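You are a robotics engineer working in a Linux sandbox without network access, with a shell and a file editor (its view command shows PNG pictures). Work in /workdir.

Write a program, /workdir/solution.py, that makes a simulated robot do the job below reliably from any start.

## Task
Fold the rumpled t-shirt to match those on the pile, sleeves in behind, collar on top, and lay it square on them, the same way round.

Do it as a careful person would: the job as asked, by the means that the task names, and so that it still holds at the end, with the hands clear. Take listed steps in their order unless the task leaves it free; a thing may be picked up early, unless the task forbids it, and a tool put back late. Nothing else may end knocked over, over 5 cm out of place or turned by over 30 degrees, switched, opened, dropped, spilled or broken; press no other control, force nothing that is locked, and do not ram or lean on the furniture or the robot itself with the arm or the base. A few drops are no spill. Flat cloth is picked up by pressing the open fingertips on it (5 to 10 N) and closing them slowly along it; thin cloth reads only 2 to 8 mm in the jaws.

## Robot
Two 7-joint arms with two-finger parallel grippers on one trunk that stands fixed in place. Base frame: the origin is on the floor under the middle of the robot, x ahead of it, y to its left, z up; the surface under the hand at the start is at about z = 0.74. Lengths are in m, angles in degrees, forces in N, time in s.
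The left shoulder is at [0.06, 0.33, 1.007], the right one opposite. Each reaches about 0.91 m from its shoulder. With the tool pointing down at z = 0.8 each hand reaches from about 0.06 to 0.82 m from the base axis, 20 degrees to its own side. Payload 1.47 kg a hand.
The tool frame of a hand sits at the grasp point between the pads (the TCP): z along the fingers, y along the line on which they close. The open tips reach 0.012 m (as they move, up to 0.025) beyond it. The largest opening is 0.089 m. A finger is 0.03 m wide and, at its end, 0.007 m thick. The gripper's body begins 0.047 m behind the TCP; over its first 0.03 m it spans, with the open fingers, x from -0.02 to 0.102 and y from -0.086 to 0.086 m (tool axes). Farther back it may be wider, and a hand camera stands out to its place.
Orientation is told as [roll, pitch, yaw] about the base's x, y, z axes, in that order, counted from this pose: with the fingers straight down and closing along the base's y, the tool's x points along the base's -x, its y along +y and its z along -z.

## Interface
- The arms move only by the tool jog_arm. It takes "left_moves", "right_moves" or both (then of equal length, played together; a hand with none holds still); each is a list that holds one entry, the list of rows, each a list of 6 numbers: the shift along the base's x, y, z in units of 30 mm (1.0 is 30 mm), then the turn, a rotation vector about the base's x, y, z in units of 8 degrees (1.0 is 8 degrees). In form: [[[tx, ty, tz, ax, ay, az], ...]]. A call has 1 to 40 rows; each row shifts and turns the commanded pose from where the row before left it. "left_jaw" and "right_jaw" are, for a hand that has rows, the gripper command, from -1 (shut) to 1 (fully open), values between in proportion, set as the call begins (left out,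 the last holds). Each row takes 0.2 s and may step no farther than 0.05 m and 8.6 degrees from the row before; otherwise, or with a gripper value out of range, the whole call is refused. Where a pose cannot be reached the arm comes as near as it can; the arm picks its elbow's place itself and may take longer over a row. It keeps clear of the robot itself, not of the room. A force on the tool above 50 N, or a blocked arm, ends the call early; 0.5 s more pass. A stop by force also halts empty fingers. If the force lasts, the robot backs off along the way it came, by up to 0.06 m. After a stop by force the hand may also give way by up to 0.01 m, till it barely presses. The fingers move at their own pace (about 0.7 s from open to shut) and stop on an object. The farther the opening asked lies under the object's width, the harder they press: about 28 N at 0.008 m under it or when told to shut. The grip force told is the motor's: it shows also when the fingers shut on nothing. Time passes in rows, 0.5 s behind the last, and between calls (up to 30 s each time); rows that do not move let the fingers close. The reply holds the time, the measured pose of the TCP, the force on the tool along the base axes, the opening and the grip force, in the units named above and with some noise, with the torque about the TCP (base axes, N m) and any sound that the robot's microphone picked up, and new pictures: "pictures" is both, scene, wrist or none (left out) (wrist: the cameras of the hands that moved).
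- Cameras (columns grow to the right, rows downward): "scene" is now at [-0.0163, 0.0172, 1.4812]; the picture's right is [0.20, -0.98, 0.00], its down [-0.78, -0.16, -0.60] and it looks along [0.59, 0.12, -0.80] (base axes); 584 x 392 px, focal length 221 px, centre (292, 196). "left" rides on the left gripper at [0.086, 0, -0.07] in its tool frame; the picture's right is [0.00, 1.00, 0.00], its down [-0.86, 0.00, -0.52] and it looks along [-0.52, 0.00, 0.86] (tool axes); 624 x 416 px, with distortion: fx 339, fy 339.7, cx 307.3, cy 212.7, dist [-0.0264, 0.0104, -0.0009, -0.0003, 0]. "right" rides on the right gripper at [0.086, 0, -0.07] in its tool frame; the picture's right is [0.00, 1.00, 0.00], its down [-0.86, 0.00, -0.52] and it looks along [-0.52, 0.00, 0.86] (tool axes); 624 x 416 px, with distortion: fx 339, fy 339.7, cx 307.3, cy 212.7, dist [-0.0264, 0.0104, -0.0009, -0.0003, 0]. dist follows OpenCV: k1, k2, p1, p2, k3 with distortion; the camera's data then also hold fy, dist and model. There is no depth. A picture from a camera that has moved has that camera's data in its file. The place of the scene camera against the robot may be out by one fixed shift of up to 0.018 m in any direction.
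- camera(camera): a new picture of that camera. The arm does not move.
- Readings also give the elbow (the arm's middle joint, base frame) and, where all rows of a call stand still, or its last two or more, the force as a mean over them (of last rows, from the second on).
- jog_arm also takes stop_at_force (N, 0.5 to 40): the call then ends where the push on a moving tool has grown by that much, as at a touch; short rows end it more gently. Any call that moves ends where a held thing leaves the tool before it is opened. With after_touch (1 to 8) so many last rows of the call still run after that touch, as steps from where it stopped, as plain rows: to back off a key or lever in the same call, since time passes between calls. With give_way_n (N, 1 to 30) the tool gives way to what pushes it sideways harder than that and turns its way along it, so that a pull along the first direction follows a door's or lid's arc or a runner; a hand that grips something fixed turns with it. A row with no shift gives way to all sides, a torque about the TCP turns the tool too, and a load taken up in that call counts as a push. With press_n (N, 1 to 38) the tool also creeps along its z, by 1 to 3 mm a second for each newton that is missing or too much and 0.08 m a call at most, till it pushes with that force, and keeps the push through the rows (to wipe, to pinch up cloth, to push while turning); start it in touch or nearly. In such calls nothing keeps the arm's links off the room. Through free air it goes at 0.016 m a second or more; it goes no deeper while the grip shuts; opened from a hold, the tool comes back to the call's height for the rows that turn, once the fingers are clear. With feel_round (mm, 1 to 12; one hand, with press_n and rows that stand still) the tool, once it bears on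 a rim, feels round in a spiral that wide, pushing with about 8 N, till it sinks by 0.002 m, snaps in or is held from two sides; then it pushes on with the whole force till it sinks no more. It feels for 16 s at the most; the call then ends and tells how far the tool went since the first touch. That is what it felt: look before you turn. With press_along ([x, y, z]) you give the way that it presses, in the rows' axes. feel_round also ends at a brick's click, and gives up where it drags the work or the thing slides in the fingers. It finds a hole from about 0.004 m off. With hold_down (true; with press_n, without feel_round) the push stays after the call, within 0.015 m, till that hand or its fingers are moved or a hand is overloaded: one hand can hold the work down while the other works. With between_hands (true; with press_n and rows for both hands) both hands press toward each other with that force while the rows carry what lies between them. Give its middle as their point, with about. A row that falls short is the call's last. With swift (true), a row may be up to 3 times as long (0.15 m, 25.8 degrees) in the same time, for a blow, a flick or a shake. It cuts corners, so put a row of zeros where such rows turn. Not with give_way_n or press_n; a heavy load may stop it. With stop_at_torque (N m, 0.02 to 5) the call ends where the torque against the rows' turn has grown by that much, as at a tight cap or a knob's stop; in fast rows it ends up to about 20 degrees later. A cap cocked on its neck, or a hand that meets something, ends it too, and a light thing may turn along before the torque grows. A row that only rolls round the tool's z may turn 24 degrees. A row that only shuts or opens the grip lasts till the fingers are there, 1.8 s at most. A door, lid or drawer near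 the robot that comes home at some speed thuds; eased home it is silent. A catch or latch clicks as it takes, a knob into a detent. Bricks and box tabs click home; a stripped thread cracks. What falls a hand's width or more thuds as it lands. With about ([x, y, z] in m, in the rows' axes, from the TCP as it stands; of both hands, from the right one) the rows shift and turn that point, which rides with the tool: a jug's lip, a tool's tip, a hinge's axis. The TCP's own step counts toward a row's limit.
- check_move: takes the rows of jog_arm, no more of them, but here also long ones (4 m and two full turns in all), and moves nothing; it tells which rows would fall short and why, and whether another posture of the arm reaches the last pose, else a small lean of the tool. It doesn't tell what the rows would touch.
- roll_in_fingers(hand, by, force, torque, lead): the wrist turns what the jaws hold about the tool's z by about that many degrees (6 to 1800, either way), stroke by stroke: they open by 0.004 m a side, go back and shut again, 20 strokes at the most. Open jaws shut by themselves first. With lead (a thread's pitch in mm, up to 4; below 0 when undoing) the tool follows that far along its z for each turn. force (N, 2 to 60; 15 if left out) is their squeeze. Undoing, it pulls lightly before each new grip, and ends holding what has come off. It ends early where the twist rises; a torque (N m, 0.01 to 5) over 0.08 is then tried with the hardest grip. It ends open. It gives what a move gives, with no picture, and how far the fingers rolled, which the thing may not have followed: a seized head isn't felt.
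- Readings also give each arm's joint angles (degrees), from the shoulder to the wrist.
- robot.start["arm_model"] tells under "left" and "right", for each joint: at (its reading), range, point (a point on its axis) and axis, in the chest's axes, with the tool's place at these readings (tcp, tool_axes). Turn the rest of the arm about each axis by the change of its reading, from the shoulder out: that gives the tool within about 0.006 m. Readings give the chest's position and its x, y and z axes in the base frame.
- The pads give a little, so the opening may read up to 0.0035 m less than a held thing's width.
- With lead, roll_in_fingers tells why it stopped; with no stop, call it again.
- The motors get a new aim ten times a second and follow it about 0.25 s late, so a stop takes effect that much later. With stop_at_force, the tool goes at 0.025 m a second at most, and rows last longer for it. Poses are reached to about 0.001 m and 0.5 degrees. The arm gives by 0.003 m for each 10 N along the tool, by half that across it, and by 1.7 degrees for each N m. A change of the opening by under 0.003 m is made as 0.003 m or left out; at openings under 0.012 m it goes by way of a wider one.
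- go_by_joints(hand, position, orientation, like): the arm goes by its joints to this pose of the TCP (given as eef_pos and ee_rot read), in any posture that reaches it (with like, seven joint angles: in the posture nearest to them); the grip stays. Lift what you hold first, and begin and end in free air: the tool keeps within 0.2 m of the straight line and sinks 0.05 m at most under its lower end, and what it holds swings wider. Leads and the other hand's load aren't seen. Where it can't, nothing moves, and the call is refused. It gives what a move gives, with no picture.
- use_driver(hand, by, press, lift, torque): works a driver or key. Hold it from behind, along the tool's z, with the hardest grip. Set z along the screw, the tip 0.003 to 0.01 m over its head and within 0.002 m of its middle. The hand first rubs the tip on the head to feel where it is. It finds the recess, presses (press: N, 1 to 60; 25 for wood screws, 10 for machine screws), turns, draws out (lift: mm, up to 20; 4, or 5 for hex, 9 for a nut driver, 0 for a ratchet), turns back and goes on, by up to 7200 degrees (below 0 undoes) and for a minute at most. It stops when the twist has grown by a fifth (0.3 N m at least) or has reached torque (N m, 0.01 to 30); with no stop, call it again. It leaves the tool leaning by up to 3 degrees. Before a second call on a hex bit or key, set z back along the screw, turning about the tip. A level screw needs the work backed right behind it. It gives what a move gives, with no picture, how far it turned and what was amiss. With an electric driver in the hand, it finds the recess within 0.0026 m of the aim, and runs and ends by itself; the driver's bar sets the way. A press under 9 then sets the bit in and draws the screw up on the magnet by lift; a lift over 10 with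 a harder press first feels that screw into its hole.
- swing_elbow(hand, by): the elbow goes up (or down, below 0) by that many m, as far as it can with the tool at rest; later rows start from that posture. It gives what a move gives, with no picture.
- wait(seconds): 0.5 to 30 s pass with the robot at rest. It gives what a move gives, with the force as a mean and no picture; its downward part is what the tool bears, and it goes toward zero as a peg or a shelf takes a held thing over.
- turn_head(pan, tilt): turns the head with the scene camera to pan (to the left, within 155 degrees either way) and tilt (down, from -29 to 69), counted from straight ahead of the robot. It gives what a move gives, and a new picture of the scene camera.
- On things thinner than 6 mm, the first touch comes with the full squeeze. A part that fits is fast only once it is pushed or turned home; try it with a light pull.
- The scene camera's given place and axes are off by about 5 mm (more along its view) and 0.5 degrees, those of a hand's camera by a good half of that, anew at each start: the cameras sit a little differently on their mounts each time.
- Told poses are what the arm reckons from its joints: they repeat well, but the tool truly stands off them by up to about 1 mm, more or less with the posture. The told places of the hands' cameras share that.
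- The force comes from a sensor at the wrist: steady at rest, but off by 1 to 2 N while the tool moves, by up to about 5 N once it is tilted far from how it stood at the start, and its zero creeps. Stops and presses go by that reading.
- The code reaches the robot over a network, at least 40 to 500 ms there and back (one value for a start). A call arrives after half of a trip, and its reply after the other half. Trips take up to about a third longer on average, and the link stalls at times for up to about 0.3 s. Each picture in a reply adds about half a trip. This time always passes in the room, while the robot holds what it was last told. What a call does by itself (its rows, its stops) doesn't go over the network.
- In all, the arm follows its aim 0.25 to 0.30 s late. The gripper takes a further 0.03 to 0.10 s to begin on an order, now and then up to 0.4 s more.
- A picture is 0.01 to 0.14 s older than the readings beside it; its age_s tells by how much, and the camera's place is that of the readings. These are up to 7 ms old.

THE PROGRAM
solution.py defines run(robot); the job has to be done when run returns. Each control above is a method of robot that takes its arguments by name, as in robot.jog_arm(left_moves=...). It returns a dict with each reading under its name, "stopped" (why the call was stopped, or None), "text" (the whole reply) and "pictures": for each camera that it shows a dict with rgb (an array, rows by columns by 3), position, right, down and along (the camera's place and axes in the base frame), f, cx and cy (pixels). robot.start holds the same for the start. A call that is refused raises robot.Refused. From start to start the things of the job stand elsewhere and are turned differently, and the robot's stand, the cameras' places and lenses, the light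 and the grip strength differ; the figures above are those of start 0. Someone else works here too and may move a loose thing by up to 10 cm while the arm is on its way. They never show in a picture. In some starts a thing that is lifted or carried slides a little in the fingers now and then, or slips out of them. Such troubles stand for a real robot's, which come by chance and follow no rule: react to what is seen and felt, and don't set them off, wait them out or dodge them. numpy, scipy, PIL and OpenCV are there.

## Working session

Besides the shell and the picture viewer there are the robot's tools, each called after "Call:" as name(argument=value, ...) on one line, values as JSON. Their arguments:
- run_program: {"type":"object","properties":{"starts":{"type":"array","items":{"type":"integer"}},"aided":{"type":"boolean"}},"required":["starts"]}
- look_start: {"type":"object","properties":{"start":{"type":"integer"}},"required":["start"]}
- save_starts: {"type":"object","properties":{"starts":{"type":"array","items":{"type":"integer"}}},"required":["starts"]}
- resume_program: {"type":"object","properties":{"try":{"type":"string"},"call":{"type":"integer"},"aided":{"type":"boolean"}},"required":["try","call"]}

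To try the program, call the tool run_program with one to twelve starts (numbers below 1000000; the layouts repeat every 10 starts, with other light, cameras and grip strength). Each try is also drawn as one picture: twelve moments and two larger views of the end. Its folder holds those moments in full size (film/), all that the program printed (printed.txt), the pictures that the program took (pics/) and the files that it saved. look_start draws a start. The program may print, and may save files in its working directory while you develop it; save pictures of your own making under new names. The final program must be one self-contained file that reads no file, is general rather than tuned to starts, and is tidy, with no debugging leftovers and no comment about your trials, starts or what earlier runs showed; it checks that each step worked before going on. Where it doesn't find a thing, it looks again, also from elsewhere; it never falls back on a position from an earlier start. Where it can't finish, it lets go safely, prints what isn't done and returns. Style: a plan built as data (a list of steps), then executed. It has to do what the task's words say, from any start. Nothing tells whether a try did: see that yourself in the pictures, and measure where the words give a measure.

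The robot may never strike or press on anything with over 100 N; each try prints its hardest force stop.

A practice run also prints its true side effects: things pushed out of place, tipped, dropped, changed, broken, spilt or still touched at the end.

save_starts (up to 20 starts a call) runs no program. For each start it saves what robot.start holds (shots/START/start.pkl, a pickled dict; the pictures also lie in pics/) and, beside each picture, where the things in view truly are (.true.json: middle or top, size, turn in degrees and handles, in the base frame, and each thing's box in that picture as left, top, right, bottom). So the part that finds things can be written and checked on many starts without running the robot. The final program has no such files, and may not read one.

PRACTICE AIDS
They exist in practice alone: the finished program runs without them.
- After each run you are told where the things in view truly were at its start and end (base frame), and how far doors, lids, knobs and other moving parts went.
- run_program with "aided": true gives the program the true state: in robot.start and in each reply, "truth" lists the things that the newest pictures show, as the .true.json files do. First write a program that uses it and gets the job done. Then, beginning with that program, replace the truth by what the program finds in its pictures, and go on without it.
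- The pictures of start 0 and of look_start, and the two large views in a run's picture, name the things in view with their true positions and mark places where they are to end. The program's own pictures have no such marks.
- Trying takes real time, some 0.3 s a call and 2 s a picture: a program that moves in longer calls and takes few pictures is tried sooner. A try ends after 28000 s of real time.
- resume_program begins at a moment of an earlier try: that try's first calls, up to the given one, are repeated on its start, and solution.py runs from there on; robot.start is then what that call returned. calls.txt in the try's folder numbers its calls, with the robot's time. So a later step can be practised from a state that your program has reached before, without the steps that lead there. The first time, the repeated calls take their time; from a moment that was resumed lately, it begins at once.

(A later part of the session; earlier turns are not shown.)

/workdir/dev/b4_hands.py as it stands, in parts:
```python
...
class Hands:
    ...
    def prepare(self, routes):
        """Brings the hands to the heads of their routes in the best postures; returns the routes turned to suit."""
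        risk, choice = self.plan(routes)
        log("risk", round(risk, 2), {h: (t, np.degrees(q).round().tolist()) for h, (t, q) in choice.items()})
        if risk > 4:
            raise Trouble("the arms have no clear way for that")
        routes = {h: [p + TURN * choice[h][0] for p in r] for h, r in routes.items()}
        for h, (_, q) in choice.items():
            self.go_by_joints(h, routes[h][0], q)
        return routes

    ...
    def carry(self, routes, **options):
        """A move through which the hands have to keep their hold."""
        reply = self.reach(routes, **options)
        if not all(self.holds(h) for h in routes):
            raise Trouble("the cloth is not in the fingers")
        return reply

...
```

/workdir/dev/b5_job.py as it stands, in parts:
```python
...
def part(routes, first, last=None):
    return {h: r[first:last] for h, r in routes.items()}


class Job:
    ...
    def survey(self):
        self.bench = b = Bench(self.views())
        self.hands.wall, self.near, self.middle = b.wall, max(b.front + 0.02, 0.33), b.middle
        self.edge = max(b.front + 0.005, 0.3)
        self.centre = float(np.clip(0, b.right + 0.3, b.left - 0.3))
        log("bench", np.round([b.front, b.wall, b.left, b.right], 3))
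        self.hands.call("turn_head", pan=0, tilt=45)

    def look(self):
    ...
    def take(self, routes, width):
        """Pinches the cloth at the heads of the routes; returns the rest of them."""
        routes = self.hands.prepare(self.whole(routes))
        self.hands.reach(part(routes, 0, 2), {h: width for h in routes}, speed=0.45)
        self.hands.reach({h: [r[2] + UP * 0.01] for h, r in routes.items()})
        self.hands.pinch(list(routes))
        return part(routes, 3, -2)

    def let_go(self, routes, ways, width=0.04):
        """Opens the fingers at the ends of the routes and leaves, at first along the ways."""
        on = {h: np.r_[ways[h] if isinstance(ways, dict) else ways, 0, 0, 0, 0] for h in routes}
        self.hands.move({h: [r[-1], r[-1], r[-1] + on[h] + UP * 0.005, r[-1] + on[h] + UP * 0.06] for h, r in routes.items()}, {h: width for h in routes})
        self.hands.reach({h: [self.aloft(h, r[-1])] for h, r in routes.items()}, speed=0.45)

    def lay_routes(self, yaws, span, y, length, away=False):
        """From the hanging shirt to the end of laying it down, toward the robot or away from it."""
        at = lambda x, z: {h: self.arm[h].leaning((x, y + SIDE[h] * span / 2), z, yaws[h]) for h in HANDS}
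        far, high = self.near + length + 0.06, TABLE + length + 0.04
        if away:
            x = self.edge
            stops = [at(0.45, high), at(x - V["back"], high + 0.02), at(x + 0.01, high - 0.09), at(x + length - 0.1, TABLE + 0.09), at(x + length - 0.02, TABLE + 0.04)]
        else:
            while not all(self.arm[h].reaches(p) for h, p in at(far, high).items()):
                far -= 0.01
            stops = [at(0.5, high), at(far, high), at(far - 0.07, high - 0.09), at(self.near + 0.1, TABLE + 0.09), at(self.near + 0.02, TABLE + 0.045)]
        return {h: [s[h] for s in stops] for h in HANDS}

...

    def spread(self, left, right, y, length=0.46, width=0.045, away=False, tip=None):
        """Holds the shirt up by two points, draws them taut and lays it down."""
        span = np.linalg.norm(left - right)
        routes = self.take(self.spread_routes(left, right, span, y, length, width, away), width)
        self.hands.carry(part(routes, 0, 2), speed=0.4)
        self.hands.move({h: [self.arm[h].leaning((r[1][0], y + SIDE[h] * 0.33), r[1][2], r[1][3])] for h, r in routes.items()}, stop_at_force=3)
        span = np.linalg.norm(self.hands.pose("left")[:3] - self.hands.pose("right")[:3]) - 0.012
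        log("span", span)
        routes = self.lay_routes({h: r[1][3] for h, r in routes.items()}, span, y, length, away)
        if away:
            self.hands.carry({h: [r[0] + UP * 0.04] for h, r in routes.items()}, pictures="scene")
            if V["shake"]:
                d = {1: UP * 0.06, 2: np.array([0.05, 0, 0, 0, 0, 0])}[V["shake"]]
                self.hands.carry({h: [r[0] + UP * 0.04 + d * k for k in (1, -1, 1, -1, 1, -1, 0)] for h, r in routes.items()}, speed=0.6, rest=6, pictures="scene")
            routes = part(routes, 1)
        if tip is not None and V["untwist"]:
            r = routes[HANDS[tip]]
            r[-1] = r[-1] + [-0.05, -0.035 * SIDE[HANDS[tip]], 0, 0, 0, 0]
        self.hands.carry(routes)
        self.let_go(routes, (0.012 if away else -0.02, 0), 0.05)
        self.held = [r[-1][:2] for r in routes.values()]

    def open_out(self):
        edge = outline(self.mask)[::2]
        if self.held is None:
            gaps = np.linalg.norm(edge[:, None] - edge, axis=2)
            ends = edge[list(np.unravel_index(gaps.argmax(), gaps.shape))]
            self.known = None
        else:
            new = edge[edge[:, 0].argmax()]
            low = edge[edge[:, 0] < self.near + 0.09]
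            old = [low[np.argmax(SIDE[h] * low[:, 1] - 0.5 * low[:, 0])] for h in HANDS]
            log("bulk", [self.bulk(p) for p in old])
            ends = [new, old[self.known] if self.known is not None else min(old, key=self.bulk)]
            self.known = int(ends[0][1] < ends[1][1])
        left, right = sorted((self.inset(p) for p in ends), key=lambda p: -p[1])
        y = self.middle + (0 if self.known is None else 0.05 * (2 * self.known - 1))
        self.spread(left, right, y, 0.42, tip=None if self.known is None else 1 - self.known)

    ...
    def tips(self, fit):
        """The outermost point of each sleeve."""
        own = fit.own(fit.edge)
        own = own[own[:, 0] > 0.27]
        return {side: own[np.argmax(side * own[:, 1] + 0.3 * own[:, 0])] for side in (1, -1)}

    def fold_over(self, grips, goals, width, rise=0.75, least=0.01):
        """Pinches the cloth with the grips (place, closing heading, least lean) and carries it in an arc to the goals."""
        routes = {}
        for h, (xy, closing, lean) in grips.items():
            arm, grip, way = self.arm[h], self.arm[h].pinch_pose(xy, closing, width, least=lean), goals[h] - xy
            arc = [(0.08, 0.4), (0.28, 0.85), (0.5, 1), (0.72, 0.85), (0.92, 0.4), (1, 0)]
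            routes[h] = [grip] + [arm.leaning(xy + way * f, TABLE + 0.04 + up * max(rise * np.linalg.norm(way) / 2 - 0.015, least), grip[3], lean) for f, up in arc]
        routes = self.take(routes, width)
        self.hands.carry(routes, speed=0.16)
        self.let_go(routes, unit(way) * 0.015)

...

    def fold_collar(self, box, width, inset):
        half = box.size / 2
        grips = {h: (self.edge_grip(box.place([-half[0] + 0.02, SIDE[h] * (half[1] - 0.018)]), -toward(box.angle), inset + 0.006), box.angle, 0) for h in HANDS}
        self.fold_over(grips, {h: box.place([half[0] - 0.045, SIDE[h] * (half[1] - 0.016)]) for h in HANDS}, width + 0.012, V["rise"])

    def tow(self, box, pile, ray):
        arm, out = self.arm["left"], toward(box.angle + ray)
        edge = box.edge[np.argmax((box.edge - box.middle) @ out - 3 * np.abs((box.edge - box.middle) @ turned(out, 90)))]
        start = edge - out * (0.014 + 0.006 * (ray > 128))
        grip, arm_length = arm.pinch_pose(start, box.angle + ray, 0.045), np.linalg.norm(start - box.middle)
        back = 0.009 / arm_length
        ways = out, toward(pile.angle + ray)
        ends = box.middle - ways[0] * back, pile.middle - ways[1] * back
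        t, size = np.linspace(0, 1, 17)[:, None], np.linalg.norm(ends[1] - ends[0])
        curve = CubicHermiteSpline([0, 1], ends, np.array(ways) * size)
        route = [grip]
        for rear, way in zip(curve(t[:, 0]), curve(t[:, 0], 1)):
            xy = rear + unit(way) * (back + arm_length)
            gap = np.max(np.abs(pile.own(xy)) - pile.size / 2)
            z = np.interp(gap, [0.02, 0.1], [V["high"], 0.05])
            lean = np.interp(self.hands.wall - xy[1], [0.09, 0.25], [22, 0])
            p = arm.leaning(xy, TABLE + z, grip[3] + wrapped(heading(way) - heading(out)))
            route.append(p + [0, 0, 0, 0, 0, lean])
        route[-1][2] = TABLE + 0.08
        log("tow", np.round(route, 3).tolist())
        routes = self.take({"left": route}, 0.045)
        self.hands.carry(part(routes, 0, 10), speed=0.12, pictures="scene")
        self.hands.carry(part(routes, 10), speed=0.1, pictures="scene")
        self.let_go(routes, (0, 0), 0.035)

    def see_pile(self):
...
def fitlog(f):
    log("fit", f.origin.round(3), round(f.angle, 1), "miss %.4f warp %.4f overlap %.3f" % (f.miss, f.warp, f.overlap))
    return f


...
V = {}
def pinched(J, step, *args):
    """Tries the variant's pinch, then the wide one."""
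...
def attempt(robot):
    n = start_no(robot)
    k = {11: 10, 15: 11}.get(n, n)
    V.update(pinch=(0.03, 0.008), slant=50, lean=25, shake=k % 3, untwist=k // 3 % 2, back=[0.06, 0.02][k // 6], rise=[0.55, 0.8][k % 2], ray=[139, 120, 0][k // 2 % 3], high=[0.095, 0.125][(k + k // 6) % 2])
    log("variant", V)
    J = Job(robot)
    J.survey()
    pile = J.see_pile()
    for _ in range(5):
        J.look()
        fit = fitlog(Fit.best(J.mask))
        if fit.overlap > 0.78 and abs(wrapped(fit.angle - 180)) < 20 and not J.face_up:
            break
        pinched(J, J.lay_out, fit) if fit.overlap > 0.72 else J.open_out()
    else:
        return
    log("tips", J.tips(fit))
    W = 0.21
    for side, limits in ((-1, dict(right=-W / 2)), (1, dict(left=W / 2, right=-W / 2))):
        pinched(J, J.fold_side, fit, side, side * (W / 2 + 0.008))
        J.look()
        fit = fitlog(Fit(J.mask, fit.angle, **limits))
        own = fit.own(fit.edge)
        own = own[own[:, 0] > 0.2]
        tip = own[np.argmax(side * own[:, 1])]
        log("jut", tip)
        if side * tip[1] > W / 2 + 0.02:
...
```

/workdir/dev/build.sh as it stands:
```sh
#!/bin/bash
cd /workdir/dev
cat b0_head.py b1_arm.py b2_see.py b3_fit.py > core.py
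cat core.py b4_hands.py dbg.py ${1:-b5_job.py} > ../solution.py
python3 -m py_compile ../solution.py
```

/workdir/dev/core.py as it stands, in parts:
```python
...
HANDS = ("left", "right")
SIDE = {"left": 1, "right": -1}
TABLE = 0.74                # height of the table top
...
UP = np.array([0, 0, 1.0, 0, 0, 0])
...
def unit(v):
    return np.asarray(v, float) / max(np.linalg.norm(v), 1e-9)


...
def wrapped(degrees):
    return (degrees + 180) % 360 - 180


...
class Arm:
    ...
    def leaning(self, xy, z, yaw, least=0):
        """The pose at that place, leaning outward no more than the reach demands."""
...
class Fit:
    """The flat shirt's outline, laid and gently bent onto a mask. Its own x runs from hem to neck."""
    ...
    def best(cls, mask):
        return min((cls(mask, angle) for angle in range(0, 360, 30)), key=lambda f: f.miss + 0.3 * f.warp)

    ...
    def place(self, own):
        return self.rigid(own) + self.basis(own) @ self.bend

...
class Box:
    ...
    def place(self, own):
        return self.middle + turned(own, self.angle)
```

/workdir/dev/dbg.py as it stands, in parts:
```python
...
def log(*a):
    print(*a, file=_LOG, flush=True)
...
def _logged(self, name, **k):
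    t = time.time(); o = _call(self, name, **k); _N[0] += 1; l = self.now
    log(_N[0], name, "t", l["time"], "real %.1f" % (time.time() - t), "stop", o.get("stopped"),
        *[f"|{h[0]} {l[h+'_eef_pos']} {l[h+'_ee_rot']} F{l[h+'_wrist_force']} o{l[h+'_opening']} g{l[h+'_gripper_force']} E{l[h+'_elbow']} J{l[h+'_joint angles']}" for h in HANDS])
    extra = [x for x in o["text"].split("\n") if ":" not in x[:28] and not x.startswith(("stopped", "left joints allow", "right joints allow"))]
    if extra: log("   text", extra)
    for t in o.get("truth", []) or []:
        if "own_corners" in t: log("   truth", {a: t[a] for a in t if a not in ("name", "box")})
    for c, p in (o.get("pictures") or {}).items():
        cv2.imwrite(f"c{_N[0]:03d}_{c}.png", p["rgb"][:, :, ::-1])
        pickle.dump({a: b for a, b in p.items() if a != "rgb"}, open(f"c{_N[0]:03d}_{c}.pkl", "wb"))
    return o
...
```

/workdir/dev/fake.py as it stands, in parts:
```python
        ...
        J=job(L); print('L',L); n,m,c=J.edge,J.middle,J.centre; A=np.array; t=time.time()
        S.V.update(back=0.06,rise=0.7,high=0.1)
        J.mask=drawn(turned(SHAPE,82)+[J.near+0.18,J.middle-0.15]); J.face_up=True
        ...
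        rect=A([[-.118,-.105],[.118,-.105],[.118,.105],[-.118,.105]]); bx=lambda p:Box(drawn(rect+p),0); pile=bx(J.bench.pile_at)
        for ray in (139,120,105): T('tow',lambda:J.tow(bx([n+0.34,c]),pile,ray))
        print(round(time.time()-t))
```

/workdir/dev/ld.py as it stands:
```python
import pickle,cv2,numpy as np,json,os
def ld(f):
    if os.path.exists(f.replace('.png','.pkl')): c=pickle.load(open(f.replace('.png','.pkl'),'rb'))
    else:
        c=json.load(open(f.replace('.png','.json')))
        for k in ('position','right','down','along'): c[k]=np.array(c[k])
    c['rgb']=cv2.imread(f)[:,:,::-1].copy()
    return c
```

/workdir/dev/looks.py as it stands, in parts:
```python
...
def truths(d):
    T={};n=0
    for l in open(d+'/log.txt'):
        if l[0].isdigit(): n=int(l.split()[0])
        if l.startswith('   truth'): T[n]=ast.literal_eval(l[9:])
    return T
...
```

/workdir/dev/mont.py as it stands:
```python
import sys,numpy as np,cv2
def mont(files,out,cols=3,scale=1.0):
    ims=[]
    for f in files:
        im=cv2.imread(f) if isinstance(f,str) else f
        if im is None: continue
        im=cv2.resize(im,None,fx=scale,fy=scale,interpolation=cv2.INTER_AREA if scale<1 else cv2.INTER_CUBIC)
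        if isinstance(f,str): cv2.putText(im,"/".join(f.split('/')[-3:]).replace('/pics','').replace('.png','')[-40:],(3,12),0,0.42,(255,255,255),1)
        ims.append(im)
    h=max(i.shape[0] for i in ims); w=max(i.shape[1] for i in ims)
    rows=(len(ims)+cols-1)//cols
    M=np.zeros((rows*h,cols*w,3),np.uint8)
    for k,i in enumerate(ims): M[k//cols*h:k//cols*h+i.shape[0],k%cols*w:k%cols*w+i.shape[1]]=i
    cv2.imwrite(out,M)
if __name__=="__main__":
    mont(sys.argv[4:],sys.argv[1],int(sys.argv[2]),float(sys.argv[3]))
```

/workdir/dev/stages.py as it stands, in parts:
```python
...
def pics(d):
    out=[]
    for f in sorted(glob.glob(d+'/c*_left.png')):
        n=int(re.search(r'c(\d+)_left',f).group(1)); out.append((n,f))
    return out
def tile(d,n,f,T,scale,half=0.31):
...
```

View /tmp/m.png

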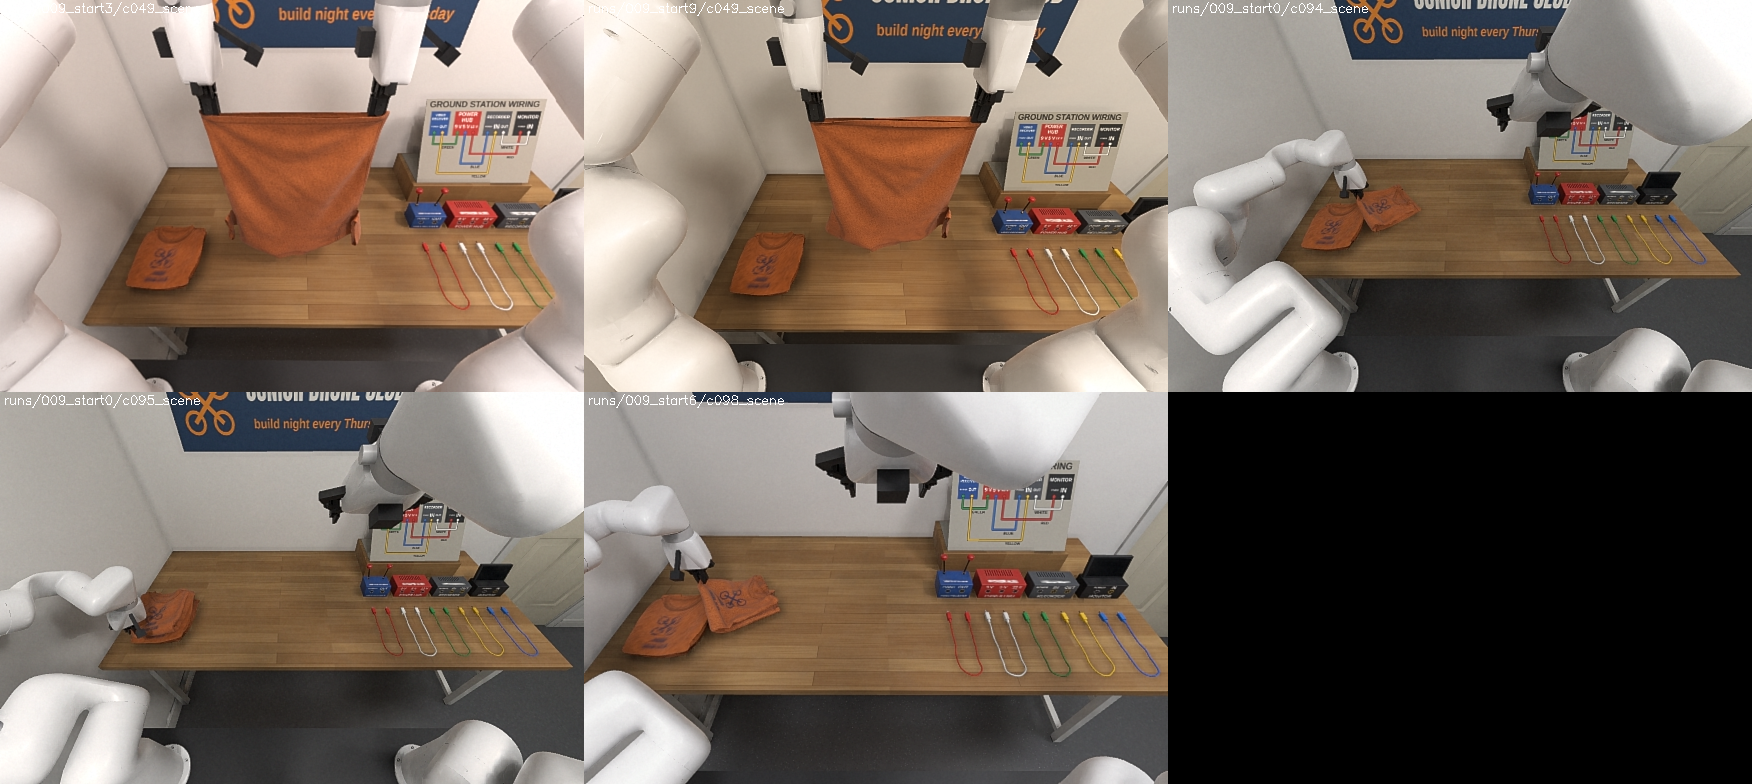

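```bash
cd /workdir/dev && python3 - <<'E'
s=open('b5_job.py').read()
old=s[s.index("            x = self.edge\n"):s.index("        else:\n            while not all")]
s=s.replace(old,'''            stops = [at(0.5, high)] + [at(self.edge + dx, TABLE + z, *dy) for dx, z, *dy in LAYS[V["lay"]][1] + [(0.36, 0.09), (0.44, 0.045)]]
''')
s=s.replace("at = lambda x, z: {h: self.arm[h].leaning((x, y + SIDE[h] * span / 2)","at = lambda x, z, dy=0: {h: self.arm[h].leaning((x, y + dy + SIDE[h] * span / 2)")
old=s[s.index("        if away:\n            self.hands.carry({h: [r[0] + UP"):s.index("        self.let_go(routes, (0.012 if")]
s=s.replace(old,'''        if away:
            self.hands.carry(part(routes, 0, -1), speed=LAYS[V["lay"]][0])
            routes = part(routes, -1)
        self.hands.carry(routes)
''')
s=s.replace("self.let_go(routes, (0.012 if away else -0.02, 0), 0.05)","self.let_go(routes, (0.02 if away else -0.02, 0), 0.06)")
s=s.replace(", tip=None if self.known is None else 1 - self.known","").replace(", tip=None","")
s=s.replace("V = {}\n",'''V = {}
A = [(-0.06, 0.52), (0.01, 0.41)]
LAYS = [(0.24, A), (0.6, [(0.25, 0.52), (-0.08, 0.52), (0.02, 0.41)]), (0.1, A),
        (0.24, [(-0.04, 0.52), (0.02, 0.43), (0.03, 0.41, 0.06), (0.05, 0.385, -0.06), (0.08, 0.36, 0.04), (0.12, 0.32)]),
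        (0.24, [(-0.04, 0.52), (0.03, 0.42), (0.12, 0.3), (0.05, 0.38), (0.14, 0.28), (0.09, 0.34)]),
        (0.24, [(-0.03, 0.52), (0.0, 0.44), (0.04, 0.3), (0.14, 0.27)])]
''')
old=s[s.index("    def fold_collar"):s.index("    def tow")]
s=s.replace(old,'''    def fold_collar(self, box, width, inset):
        own, grips, goals = box.own(box.edge), {}, {}
        hem = own[own[:, 0] > box.size[0] / 2 - 0.08]
        across = np.percentile(hem[:, 1], [5, 95]).mean()
        for h in HANDS:
            corner = own[np.argmax(own @ [-0.6, SIDE[h]] - 10 * (own[:, 0] > 0))]
            grips[h] = box.place(corner + [0.008, -SIDE[h] * 0.014]), box.angle, 0
            goals[h] = box.place([box.size[0] / 2 - (corner[0] + box.size[0] / 2) - V["short"], corner[1] - SIDE[h] * 0.012])
        log("collar", grips, goals, across)
        self.fold_over(grips, goals, width + 0.01, V["rise"])

''')
s=s.replace("xy = rear + unit(way) * (back + arm_length)","xy = rear + unit(way) * (back + arm_length) + [0, -0.008]")
s=s.replace("        routes = self.take(routes, width)\n        self.hands.carry(routes, speed=0.16)",'''            if lean:
                routes[h][-2:] = [arm.leaning(p[:2], p[2] + V["tipz"], p[3], a) for p, a in zip(routes[h][-2:], ((lean + V["tiplean"]) // 2, V["tiplean"]))]
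        routes = self.take(routes, width)
        self.hands.carry(routes, speed=0.16)''')
old=s[s.index("    V.update(pinch"):s.index('    log("tips", J.tips(fit))')]
s=s.replace(old,'''    V.update(pinch=(0.03, 0.008), slant=50, lean=25, rise=[0.35, 0.5][k % 2], ray=139, high=[0.11, 0.13, 0.15][k // 2 % 3], short=0.015,
             tipz=[0, 0.02][k // 3 % 2], tiplean=[25, 45][k // 6], lay=k % 6)
    log("variant", V)
    J = Job(robot)
    J.survey()
    pile = J.see_pile()
    lays = 0
    for _ in range(9):
        J.look()
        fit = fitlog(Fit.best(J.mask))
        if lays >= 3 and fit.overlap > 0.78 and abs(wrapped(fit.angle - 180)) < 20 and not J.face_up:
            break
        if fit.overlap > 0.72:
            V["lay"] = (k + lays * (2 + k // 6 * 2)) % 6
            log("LAY", V["lay"])
            lays += 1
            pinched(J, J.lay_out, fit)
        else:
            J.open_out()
    else:
        return
''')
s=s.replace("W = 0.21\n","W = 0.216\n")
open('b5_job.py','w').write(s)
s=open('b4_hands.py').read().replace("if risk > 4:","if risk > 5:"); open('b4_hands.py','w').write(s)
s=open('dbg.py').read()
s=s.replace("    for c, p in (o.get(","        elif 'folded' in t['name'] and o.get('pictures'): log('   piletruth', {a: t[a] for a in t if a not in ('name', 'box')})\n    for c, p in (o.get(")
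open('dbg.py','w').write(s)
f=open('fake.py').read().replace("S.V.update(back=0.06,rise=0.7,high=0.1)","S.V.update(rise=0.5,high=0.15,slant=50,lean=25,short=0.015,tipz=0,tiplean=45,lay=L%6)").replace("(139,120,105)","(139,)")
open('fake.py','w').write(f)
E
./build.sh && python3 fake.py
```

```text
L 1
hem 0.0 l171 r171 lean [24, 33] | rehem 0.0 l130 r230 lean [40, 45] | left 5.1 l180 r220 lean [45, 27] | right 11.5 l320 r180 lean [45, 48] | up 0.0 l270 r90 lean [18, 30] | tow 1.1 l229 lean [20] | 1
L 0
hem 0.0 l171 r171 lean [12, 12] | rehem 0.0 l110 r250 lean [30, 29] | left 16.7 l180 r220 lean [45, 18] | right 28.7 l140 r180 lean [44, 18] | up 0.0 l270 r90 lean [12, 9] | tow 0.0 l49 lean [21] | 1
L 7
hem 0.0 l171 r171 lean [9, 14] | rehem 0.0 l270 r270 lean [9, 30] | left 0.5 l180 r220 lean [45, 2] | right 5.3 l140 r180 lean [45, 15] | up 0.0 l270 r90 lean [0, 6] | tow 1.1 l229 lean [20] | 1
L 2
hem 0.0 l171 r171 lean [0, 0] | rehem 0.0 l90 r270 lean [10, 10] | left 30.4 l180 r220 lean [45, 6] | right 17.9 l140 r180 lean [45, 6] | up 0.0 l270 r90 lean [0, 0] | tow 0.0 l49 lean [20] | 1
L 5
hem 0.0 l171 r171 lean [6, 0] | rehem 0.0 l90 r90 lean [25, 5] | left 1.5 l180 r220 lean [45, 12] | right 25.5 l140 r180 lean [45, 3] | up 0.0 l270 r90 lean [3, 0] | tow 0.0 l49 lean [21] | 1
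L 9
hem 0.0 l171 r171 lean [3, 0] | rehem 0.0 l90 r90 lean [25, 3] | left 0.5 l180 r220 lean [45, 12] | right 25.8 l140 r180 lean [45, 3] | up 0.0 l270 r90 lean [3, 0] | tow 0.8 l49 lean [20] | 1
```

```bash
cd /workdir/dev && sed -i 's/tiplean=\[25, 45\]\[k \/\/ 6\]/tiplean=25/' b5_job.py && sed -i 's/tiplean=45/tiplean=25/' fake.py && ./build.sh && python3 fake.py && cat > metrics.py <<'E'
"""truth-based numbers at each look"""
import sys,ast,numpy as np
def events(d):
    last=None; piles=[]; out=[]
    for l in open(d+'/log.txt',errors='replace'):
        if l[:1].isdigit(): fresh=True
        if l.startswith('   truth'): last=ast.literal_eval(l[9:])
        elif l.startswith('   piletruth'):
            if fresh: piles=[]; fresh=False
            piles.append(ast.literal_eval(l[13:]))
        elif not l[:1].isdigit(): out.append((l.rstrip(),last,piles))
    return out
def tips(t):
    h1,h2,a,b=[np.array(p) for p in t['own_corners']]; n=np.array(t['neck']); m=(h1+h2)/2
    ax=(n-m)[:2]; ax/=np.linalg.norm(ax); ac=np.array([ax[1],-ax[0]])
    r=sorted([(-float((p[:2]-m[:2])@ac),p[2]) for p in (a,b)])
    return ' '.join('%+.3f/z%.0f'%(u,(z-.74)*1000) for u,z in r)
if __name__=='__main__':
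  for d in sys.argv[1:]:
    s=d.split('start')[-1].ljust(3); tag=None
    for l,t,p in events(d):
        if l.startswith('LAY'): tag='lay'+l[4:]
        elif l.startswith('fold_side'): tag='side'
        elif l.startswith('collar'): tag='collar'
        elif l.startswith('area') and tag and t:
            s+=' | %s %s top%.0f'%(tag,tips(t) if tag!='collar' else '',(t['top_z']-.74)*1000); tag=None
        elif 'Trouble:' in l or 'Error' in l or 'RETRY' in l: s+=' | '+l[-50:]
    print(s)
E
```

```text
L 1
hem 0.0 l171 r171 lean [24, 33] | rehem 0.0 l130 r230 lean [40, 45] | left 3.5 l180 r220 lean [25, 27] | right 3.5 l140 r180 lean [25, 48] | up 0.0 l270 r90 lean [18, 30] | tow 1.1 l229 lean [20] | 1
L 0
hem 0.0 l171 r171 lean [12, 12] | rehem 0.0 l110 r250 lean [30, 29] | left 0.2 l180 r220 lean [25, 18] | right 0.2 l140 r180 lean [25, 18] | up 0.0 l270 r90 lean [12, 9] | tow 0.0 l49 lean [21] | 1
L 7
hem 0.0 l171 r171 lean [9, 14] | rehem 0.0 l270 r270 lean [9, 30] | left 0.0 l180 r220 lean [25, 2] | right 0.0 l140 r180 lean [25, 15] | up 0.0 l270 r90 lean [0, 6] | tow 1.1 l229 lean [20] | 1
L 2
hem 0.0 l171 r171 lean [0, 0] | rehem 0.0 l90 r270 lean [10, 10] | left 4.1 l180 r220 lean [25, 6] | right 0.0 l140 r180 lean [25, 6] | up 0.0 l270 r90 lean [0, 0] | tow 0.0 l49 lean [20] | 1
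L 5
hem 0.0 l171 r171 lean [6, 0] | rehem 0.0 l90 r90 lean [25, 5] | left 0.0 l180 r220 lean [25, 12] | right 0.0 l140 r180 lean [25, 3] | up 0.0 l270 r90 lean [3, 0] | tow 0.0 l49 lean [21] | 1
L 9
hem 0.0 l171 r171 lean [3, 0] | rehem 0.0 l90 r90 lean [25, 3] | left 0.0 l180 r220 lean [25, 12] | right 0.0 l140 r180 lean [25, 3] | up 0.0 l270 r90 lean [3, 0] | tow 0.8 l49 lean [20] | 1
```

Call:
run_program(starts=[0,1,2,3,4,5,6,7,8,9,11,15], aided=true)

```text
start 0: the program ran to its end; ended at 363 s after 130 calls; force stops 0; side effects: none; picture: runs/010_start0/film.png
truly, at the start (base frame, m): rumpled orange t-shirt middle [0.573, 0.05, 0.766], its own corners (two of the hem, then the upper outer ends) [[0.518, 0.026, 0.746], [0.544, 0.074, 0.742], [0.583, 0.017, 0.741], [0.57, 0.196, 0.747]], the middle of its top edge [0.612, 0.089, 0.742], 20% lying open; red plug middle [0.598, -0.35, 0.746], turned -90.0 degrees
truly, at the end (base frame, m): rumpled orange t-shirt middle [0.555, 0.523, 0.791], its own corners (two of the hem, then the upper outer ends) [[0.67, 0.592, 0.798], [0.684, 0.471, 0.778], [0.563, 0.569, 0.792], [0.583, 0.527, 0.79]], the middle of its top edge [0.656, 0.528, 0.789], 28% lying open; folded orange t-shirt middle [0.54, 0.526, 0.771], turned -80.0 degrees; folded orange t-shirt middle [0.562, 0.515, 0.75], turned -90.0 degrees

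start 1: the program ran to its end; ended at 341 s after 129 calls; force stops 0; side effects: none; picture: runs/010_start1/film.png
truly, at the start (base frame, m): rumpled orange t-shirt middle [0.662, 0.251, 0.766], its own corners (two of the hem, then the upper outer ends) [[0.611, 0.22, 0.746], [0.63, 0.27, 0.742], [0.677, 0.22, 0.741], [0.637, 0.395, 0.747]], the middle of its top edge [0.695, 0.295, 0.742], 20% lying open
truly, at the end (base frame, m): rumpled orange t-shirt middle [0.609, 0.621, 0.795], its own corners (two of the hem, then the upper outer ends) [[0.699, 0.708, 0.788], [0.729, 0.604, 0.78], [0.59, 0.609, 0.788], [0.618, 0.679, 0.791]], the middle of its top edge [0.71, 0.642, 0.79], 26% lying open; folded orange t-shirt middle [0.588, 0.631, 0.771], turned -78.0 degrees; folded orange t-shirt middle [0.612, 0.617, 0.75], turned -90.0 degrees

start 2: the program ran to its end; ended at 179 s after 66 calls; force stops 0; side effects: none; picture: runs/010_start2/film.png
truly, at the start (base frame, m): rumpled orange t-shirt middle [0.518, 0.03, 0.766], its own corners (two of the hem, then the upper outer ends) [[0.46, 0.019, 0.746], [0.494, 0.059, 0.742], [0.521, -0.004, 0.741], [0.545, 0.174, 0.747]], the middle of its top edge [0.565, 0.06, 0.742], 20% lying open; red plug middle [0.498, -0.35, 0.746], turned -90.0 degrees; folded orange t-shirt middle [0.454, 0.507, 0.771], turned -89.0 degrees; folded orange t-shirt middle [0.463, 0.512, 0.75], turned -91.0 degrees
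truly, at the end (base frame, m): rumpled orange t-shirt middle [0.505, -0.008, 0.745], its own corners (two of the hem, then the upper outer ends) [[0.761, 0.165, 0.742], [0.762, -0.167, 0.751], [0.392, -0.187, 0.741], [0.384, 0.144, 0.744]], the middle of its top edge [0.281, 0.001, 0.742], 92% lying open; red plug middle [0.498, -0.35, 0.746], turned -90.0 degrees; wiring chart middle [0.829, -0.58, 0.963], turned -90.0 degrees

start 3: the program ran to its end; ended at 179 s after 67 calls; force stops 0; side effects: none; picture: runs/010_start3/film.png
truly, at the start (base frame, m): rumpled orange t-shirt middle [0.525, 0.011, 0.766], its own corners (two of the hem, then the upper outer ends) [[0.471, -0.014, 0.746], [0.495, 0.034, 0.742], [0.536, -0.022, 0.741], [0.517, 0.157, 0.747]], the middle of its top edge [0.563, 0.051, 0.742], 21% lying open; folded orange t-shirt middle [0.454, 0.407, 0.771], turned -89.0 degrees; red plug middle [0.498, -0.45, 0.746], turned -90.0 degrees; folded orange t-shirt middle [0.463, 0.412, 0.75], turned -91.0 degrees
truly, at the end (base frame, m): rumpled orange t-shirt middle [0.507, -0.005, 0.744], its own corners (two of the hem, then the upper outer ends) [[0.758, 0.168, 0.742], [0.752, -0.162, 0.76], [0.412, -0.184, 0.741], [0.386, 0.157, 0.741]], the middle of its top edge [0.282, -0.003, 0.742], 92% lying open; red plug middle [0.498, -0.45, 0.746], turned -90.0 degrees; folded orange t-shirt middle [0.454, 0.407, 0.771], turned -89.0 degrees; folded orange t-shirt middle [0.463, 0.412, 0.75], turned -91.0 degrees

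start 4: the program ran to its end; ended at 391 s after 160 calls; force stops 0; side effects: none; picture: runs/010_start4/film.png
truly, at the start (base frame, m): rumpled orange t-shirt middle [0.633, 0.122, 0.766], its own corners (two of the hem, then the upper outer ends) [[0.581, 0.092, 0.746], [0.601, 0.142, 0.742], [0.647, 0.09, 0.741], [0.613, 0.267, 0.747]], the middle of its top edge [0.667, 0.165, 0.742], 20% lying open; red plug middle [0.598, -0.35, 0.746], turned -90.0 degrees; folded orange t-shirt middle [0.554, 0.507, 0.771], turned -89.0 degrees
truly, at the end (base frame, m): rumpled orange t-shirt middle [0.562, 0.511, 0.791], its own corners (two of the hem, then the upper outer ends) [[0.686, 0.561, 0.77], [0.655, 0.413, 0.781], [0.545, 0.514, 0.794], [0.599, 0.505, 0.796]], the middle of its top edge [0.65, 0.488, 0.795], 28% lying open; folded orange t-shirt middle [0.537, 0.526, 0.771], turned -80.0 degrees; folded orange t-shirt middle [0.561, 0.515, 0.75], turned -90.0 degrees

start 5: the program ran to its end; ended at 222 s after 77 calls; force stops 0; side effects: club tee is still touched; picture: runs/010_start5/film.png
truly, at the start (base frame, m): rumpled orange t-shirt middle [0.476, -0.044, 0.766], its own corners (two of the hem, then the upper outer ends) [[0.417, -0.043, 0.746], [0.459, -0.011, 0.742], [0.472, -0.079, 0.741], [0.534, 0.09, 0.747]], the middle of its top edge [0.528, -0.025, 0.742], 20% lying open; folded orange t-shirt middle [0.504, 0.357, 0.771], turned -89.0 degrees
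truly, at the end (base frame, m): rumpled orange t-shirt middle [0.494, -0.185, 0.91], its own corners (two of the hem, then the upper outer ends) [[0.514, -0.086, 0.924], [0.509, -0.196, 1.219], [0.44, -0.191, 0.828], [0.512, -0.075, 0.749]], the middle of its top edge [0.566, -0.242, 0.742], 13% lying open

start 6: the program ran to its end; ended at 335 s after 134 calls; force stops 0; side effects: none; picture: runs/010_start6/film.png
truly, at the start (base frame, m): rumpled orange t-shirt middle [0.624, 0.22, 0.766], its own corners (two of the hem, then the upper outer ends) [[0.583, 0.176, 0.746], [0.588, 0.23, 0.742], [0.646, 0.193, 0.741], [0.563, 0.353, 0.747]], the middle of its top edge [0.645, 0.271, 0.742], 20% lying open; folded orange t-shirt middle [0.555, 0.607, 0.771], turned -89.0 degrees; folded orange t-shirt middle [0.563, 0.612, 0.75], turned -91.0 degrees; red plug middle [0.598, -0.25, 0.746], turned -90.0 degrees
truly, at the end (base frame, m): rumpled orange t-shirt middle [0.545, 0.613, 0.794], its own corners (two of the hem, then the upper outer ends) [[0.67, 0.635, 0.786], [0.65, 0.518, 0.763], [0.527, 0.64, 0.793], [0.491, 0.662, 0.794]], the middle of its top edge [0.652, 0.633, 0.793], 29% lying open; folded orange t-shirt middle [0.542, 0.622, 0.771], turned -83.0 degrees; folded orange t-shirt middle [0.562, 0.614, 0.75], turned -91.0 degrees

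start 7: the program ran to its end; ended at 343 s after 133 calls; force stops 0; side effects: none; picture: runs/010_start7/film.png
truly, at the start (base frame, m): rumpled orange t-shirt middle [0.564, 0.233, 0.766], its own corners (two of the hem, then the upper outer ends) [[0.506, 0.22, 0.746], [0.54, 0.261, 0.742], [0.568, 0.198, 0.741], [0.59, 0.376, 0.747]], the middle of its top edge [0.61, 0.263, 0.742], 20% lying open; red plug middle [0.548, -0.25, 0.746], turned -90.0 degrees
truly, at the end (base frame, m): rumpled orange t-shirt middle [0.502, 0.615, 0.793], its own corners (two of the hem, then the upper outer ends) [[0.613, 0.663, 0.79], [0.622, 0.542, 0.789], [0.518, 0.65, 0.786], [0.521, 0.653, 0.786]], the middle of its top edge [0.604, 0.608, 0.788], 28% lying open; folded orange t-shirt middle [0.497, 0.619, 0.771], turned -84.0 degrees; folded orange t-shirt middle [0.512, 0.614, 0.75], turned -91.0 degrees

start 8: the program ran to its end; ended at 344 s after 134 calls; force stops 0; side effects: none; picture: runs/010_start8/film.png
truly, at the start (base frame, m): rumpled orange t-shirt middle [0.574, 0.21, 0.766], its own corners (two of the hem, then the upper outer ends) [[0.532, 0.168, 0.746], [0.539, 0.222, 0.742], [0.596, 0.183, 0.741], [0.519, 0.345, 0.747]], the middle of its top edge [0.597, 0.26, 0.742], 21% lying open; red plug middle [0.548, -0.25, 0.746], turned -90.0 degrees; folded orange t-shirt middle [0.505, 0.607, 0.771], turned -89.0 degrees; folded orange t-shirt middle [0.513, 0.612, 0.75], turned -91.0 degrees
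truly, at the end (base frame, m): rumpled orange t-shirt middle [0.501, 0.619, 0.793], its own corners (two of the hem, then the upper outer ends) [[0.618, 0.669, 0.786], [0.625, 0.552, 0.785], [0.527, 0.622, 0.789], [0.493, 0.642, 0.789]], the middle of its top edge [0.607, 0.634, 0.787], 28% lying open; folded orange t-shirt middle [0.497, 0.619, 0.771], turned -83.0 degrees; folded orange t-shirt middle [0.513, 0.613, 0.75], turned -91.0 degrees

start 9: the program ran to its end; ended at 127 s after 47 calls; force stops 0; side effects: club tee is still touched; picture: runs/010_start9/film.png
truly, at the start (base frame, m): rumpled orange t-shirt middle [0.473, -0.092, 0.766], its own corners (two of the hem, then the upper outer ends) [[0.42, -0.121, 0.746], [0.442, -0.071, 0.742], [0.486, -0.125, 0.741], [0.457, 0.053, 0.747]], the middle of its top edge [0.508, -0.051, 0.742], 20% lying open; folded orange t-shirt middle [0.404, 0.357, 0.771], turned -89.0 degrees; red plug middle [0.448, -0.5, 0.746], turned -90.0 degrees; folded orange t-shirt middle [0.413, 0.362, 0.75], turned -91.0 degrees
truly, at the end (base frame, m): rumpled orange t-shirt middle [0.495, -0.185, 0.898], its own corners (two of the hem, then the upper outer ends) [[0.547, -0.205, 0.919], [0.499, -0.209, 1.215], [0.453, -0.213, 0.821], [0.507, -0.037, 0.746]], the middle of its top edge [0.569, -0.181, 0.742], 17% lying open

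start 11: the program ran to its end; ended at 84 s after 32 calls; force stops 0; side effects: club tee is still touched; picture: runs/010_start11/film.png
truly, at the start (base frame, m): rumpled orange t-shirt middle [0.662, 0.251, 0.766], its own corners (two of the hem, then the upper outer ends) [[0.611, 0.22, 0.746], [0.63, 0.27, 0.742], [0.677, 0.22, 0.741], [0.637, 0.395, 0.747]], the middle of its top edge [0.695, 0.295, 0.742], 20% lying open; folded orange t-shirt middle [0.604, 0.607, 0.771], turned -89.0 degrees; red plug middle [0.648, -0.25, 0.746], turned -90.0 degrees; folded orange t-shirt middle [0.613, 0.612, 0.75], turned -91.0 degrees
truly, at the end (base frame, m): rumpled orange t-shirt middle [0.674, 0.374, 0.761], its own corners (two of the hem, then the upper outer ends) [[0.788, 0.406, 0.797], [0.814, 0.346, 0.753], [0.676, 0.385, 0.741], [0.437, 0.418, 0.77]], the middle of its top edge [0.66, 0.359, 0.761], 26% lying open; folded orange t-shirt middle [0.604, 0.607, 0.771], turned -89.0 degrees; folded orange t-shirt middle [0.613, 0.612, 0.75], turned -91.0 degrees; red plug middle [0.648, -0.25, 0.746], turned -90.0 degrees

start 15: the program ran to its end; ended at 334 s after 133 calls; force stops 0; side effects: none; picture: runs/010_start15/film.png
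truly, at the start (base frame, m): rumpled orange t-shirt middle [0.476, -0.044, 0.766], its own corners (two of the hem, then the upper outer ends) [[0.417, -0.043, 0.746], [0.459, -0.011, 0.742], [0.472, -0.079, 0.741], [0.534, 0.09, 0.747]], the middle of its top edge [0.528, -0.025, 0.742], 20% lying open; folded orange t-shirt middle [0.504, 0.357, 0.771], turned -89.0 degrees
truly, at the end (base frame, m): rumpled orange t-shirt middle [0.515, 0.366, 0.793], its own corners (two of the hem, then the upper outer ends) [[0.626, 0.389, 0.779], [0.623, 0.283, 0.779], [0.53, 0.368, 0.787], [0.517, 0.415, 0.79]], the middle of its top edge [0.619, 0.398, 0.788], 27% lying open; folded orange t-shirt middle [0.493, 0.371, 0.771], turned -83.0 degrees; folded orange t-shirt middle [0.512, 0.363, 0.75], turned -91.0 degrees
```

```bash
cd /workdir/dev; python3 metrics.py ../runs/010_start{0,1,2,3,4,5,6,7,8,9,11,15}; cat > last.py <<'E'
import sys
from stages import *
n=int(sys.argv[1]); px=int(sys.argv[2]); cols=int(sys.argv[3]); ims=[]
for d in sys.argv[4:]:
    T=truths(d); row=[tile(d,k,f,T,px) for k,f in pics(d)[-n:]]
    ims+=row+[np.zeros((8,8,3),np.uint8)]*(n-len(row))
mont(ims,'/tmp/m.png',cols)
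E
python3 last.py 4 240 8 ../runs/010_start{0,1,4,6,7,8,15,11}
```

```text
0   | lay0 -0.187/z15 +0.173/z13 top22 | lay2 -0.165/z14 +0.169/z13 top20 | lay4 -0.237/z4 +0.166/z12 top27 | side -0.005/z26 +0.160/z12 top26 | side -0.050/z21 -0.017/z12 top34 | collar  top45
1   | lay1 -0.236/z8 +0.257/z12 top24 | lay3 -0.227/z16 +0.173/z1 top33 | lay5 -0.185/z1 +0.204/z5 top34 | side -0.034/z24 +0.198/z5 top35 | side -0.030/z26 +0.022/z17 top39 | collar  top47
2   | lay2 -0.146/z1 +0.259/z16 top32 | RETRY a move ended early (out of reach) | n_path>.Trouble: a move ended early (out of reach)
3   | lay3 -0.165/z2 +0.244/z2 top40 | RETRY a move ended early (out of reach) | n_path>.Trouble: a move ended early (out of reach)
4   | lay4 -0.144/z3 +0.177/z12 top24 | lay0 -0.183/z4 +0.171/z13 top25 | lay2 -0.182/z2 +0.179/z12 top46 | lay4 -0.173/z15 +0.161/z11 top27 | side -0.002/z23 +0.155/z11 top33 | side -0.043/z33 -0.005/z11 top42 | collar  top48
5   | lay5 -0.164/z16 +0.171/z15 top21 | lay1 -0.178/z15 +0.150/z11 top44 |  tool; the commanded pose is now the measured one) |  tool; the commanded pose is now the measured one)
6   | lay0 -0.142/z5 +0.174/z14 top21 | lay4 -0.142/z4 +0.174/z12 top29 | lay2 -0.192/z5 +0.175/z13 top41 | side -0.038/z15 +0.165/z13 top34 | side -0.052/z13 -0.039/z35 top43 | collar  top51
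7   | lay1 -0.132/z5 +0.178/z12 top25 | lay5 -0.160/z9 +0.147/z13 top27 | lay3 -0.246/z2 +0.157/z10 top29 | side -0.022/z27 +0.149/z10 top36 | side -0.034/z29 -0.032/z30 top37 | collar  top48
8   | lay2 -0.133/z3 +0.179/z13 top29 | lay0 -0.155/z3 +0.171/z12 top20 | lay4 -0.168/z4 +0.170/z12 top20 | side -0.055/z13 +0.161/z12 top31 | side -0.052/z14 -0.023/z34 top41 | collar  top41
9   |  tool; the commanded pose is now the measured one) |  tool; the commanded pose is now the measured one)
11  | run_path>.Trouble: the cloth is not in the fingers
15  | lay5 -0.208/z4 +0.189/z12 top22 | lay3 -0.196/z2 +0.195/z15 top23 | lay1 -0.211/z5 +0.178/z15 top26 | side -0.004/z15 +0.169/z15 top35 | side -0.002/z41 -0.001/z18 top46 | collar  top49
```

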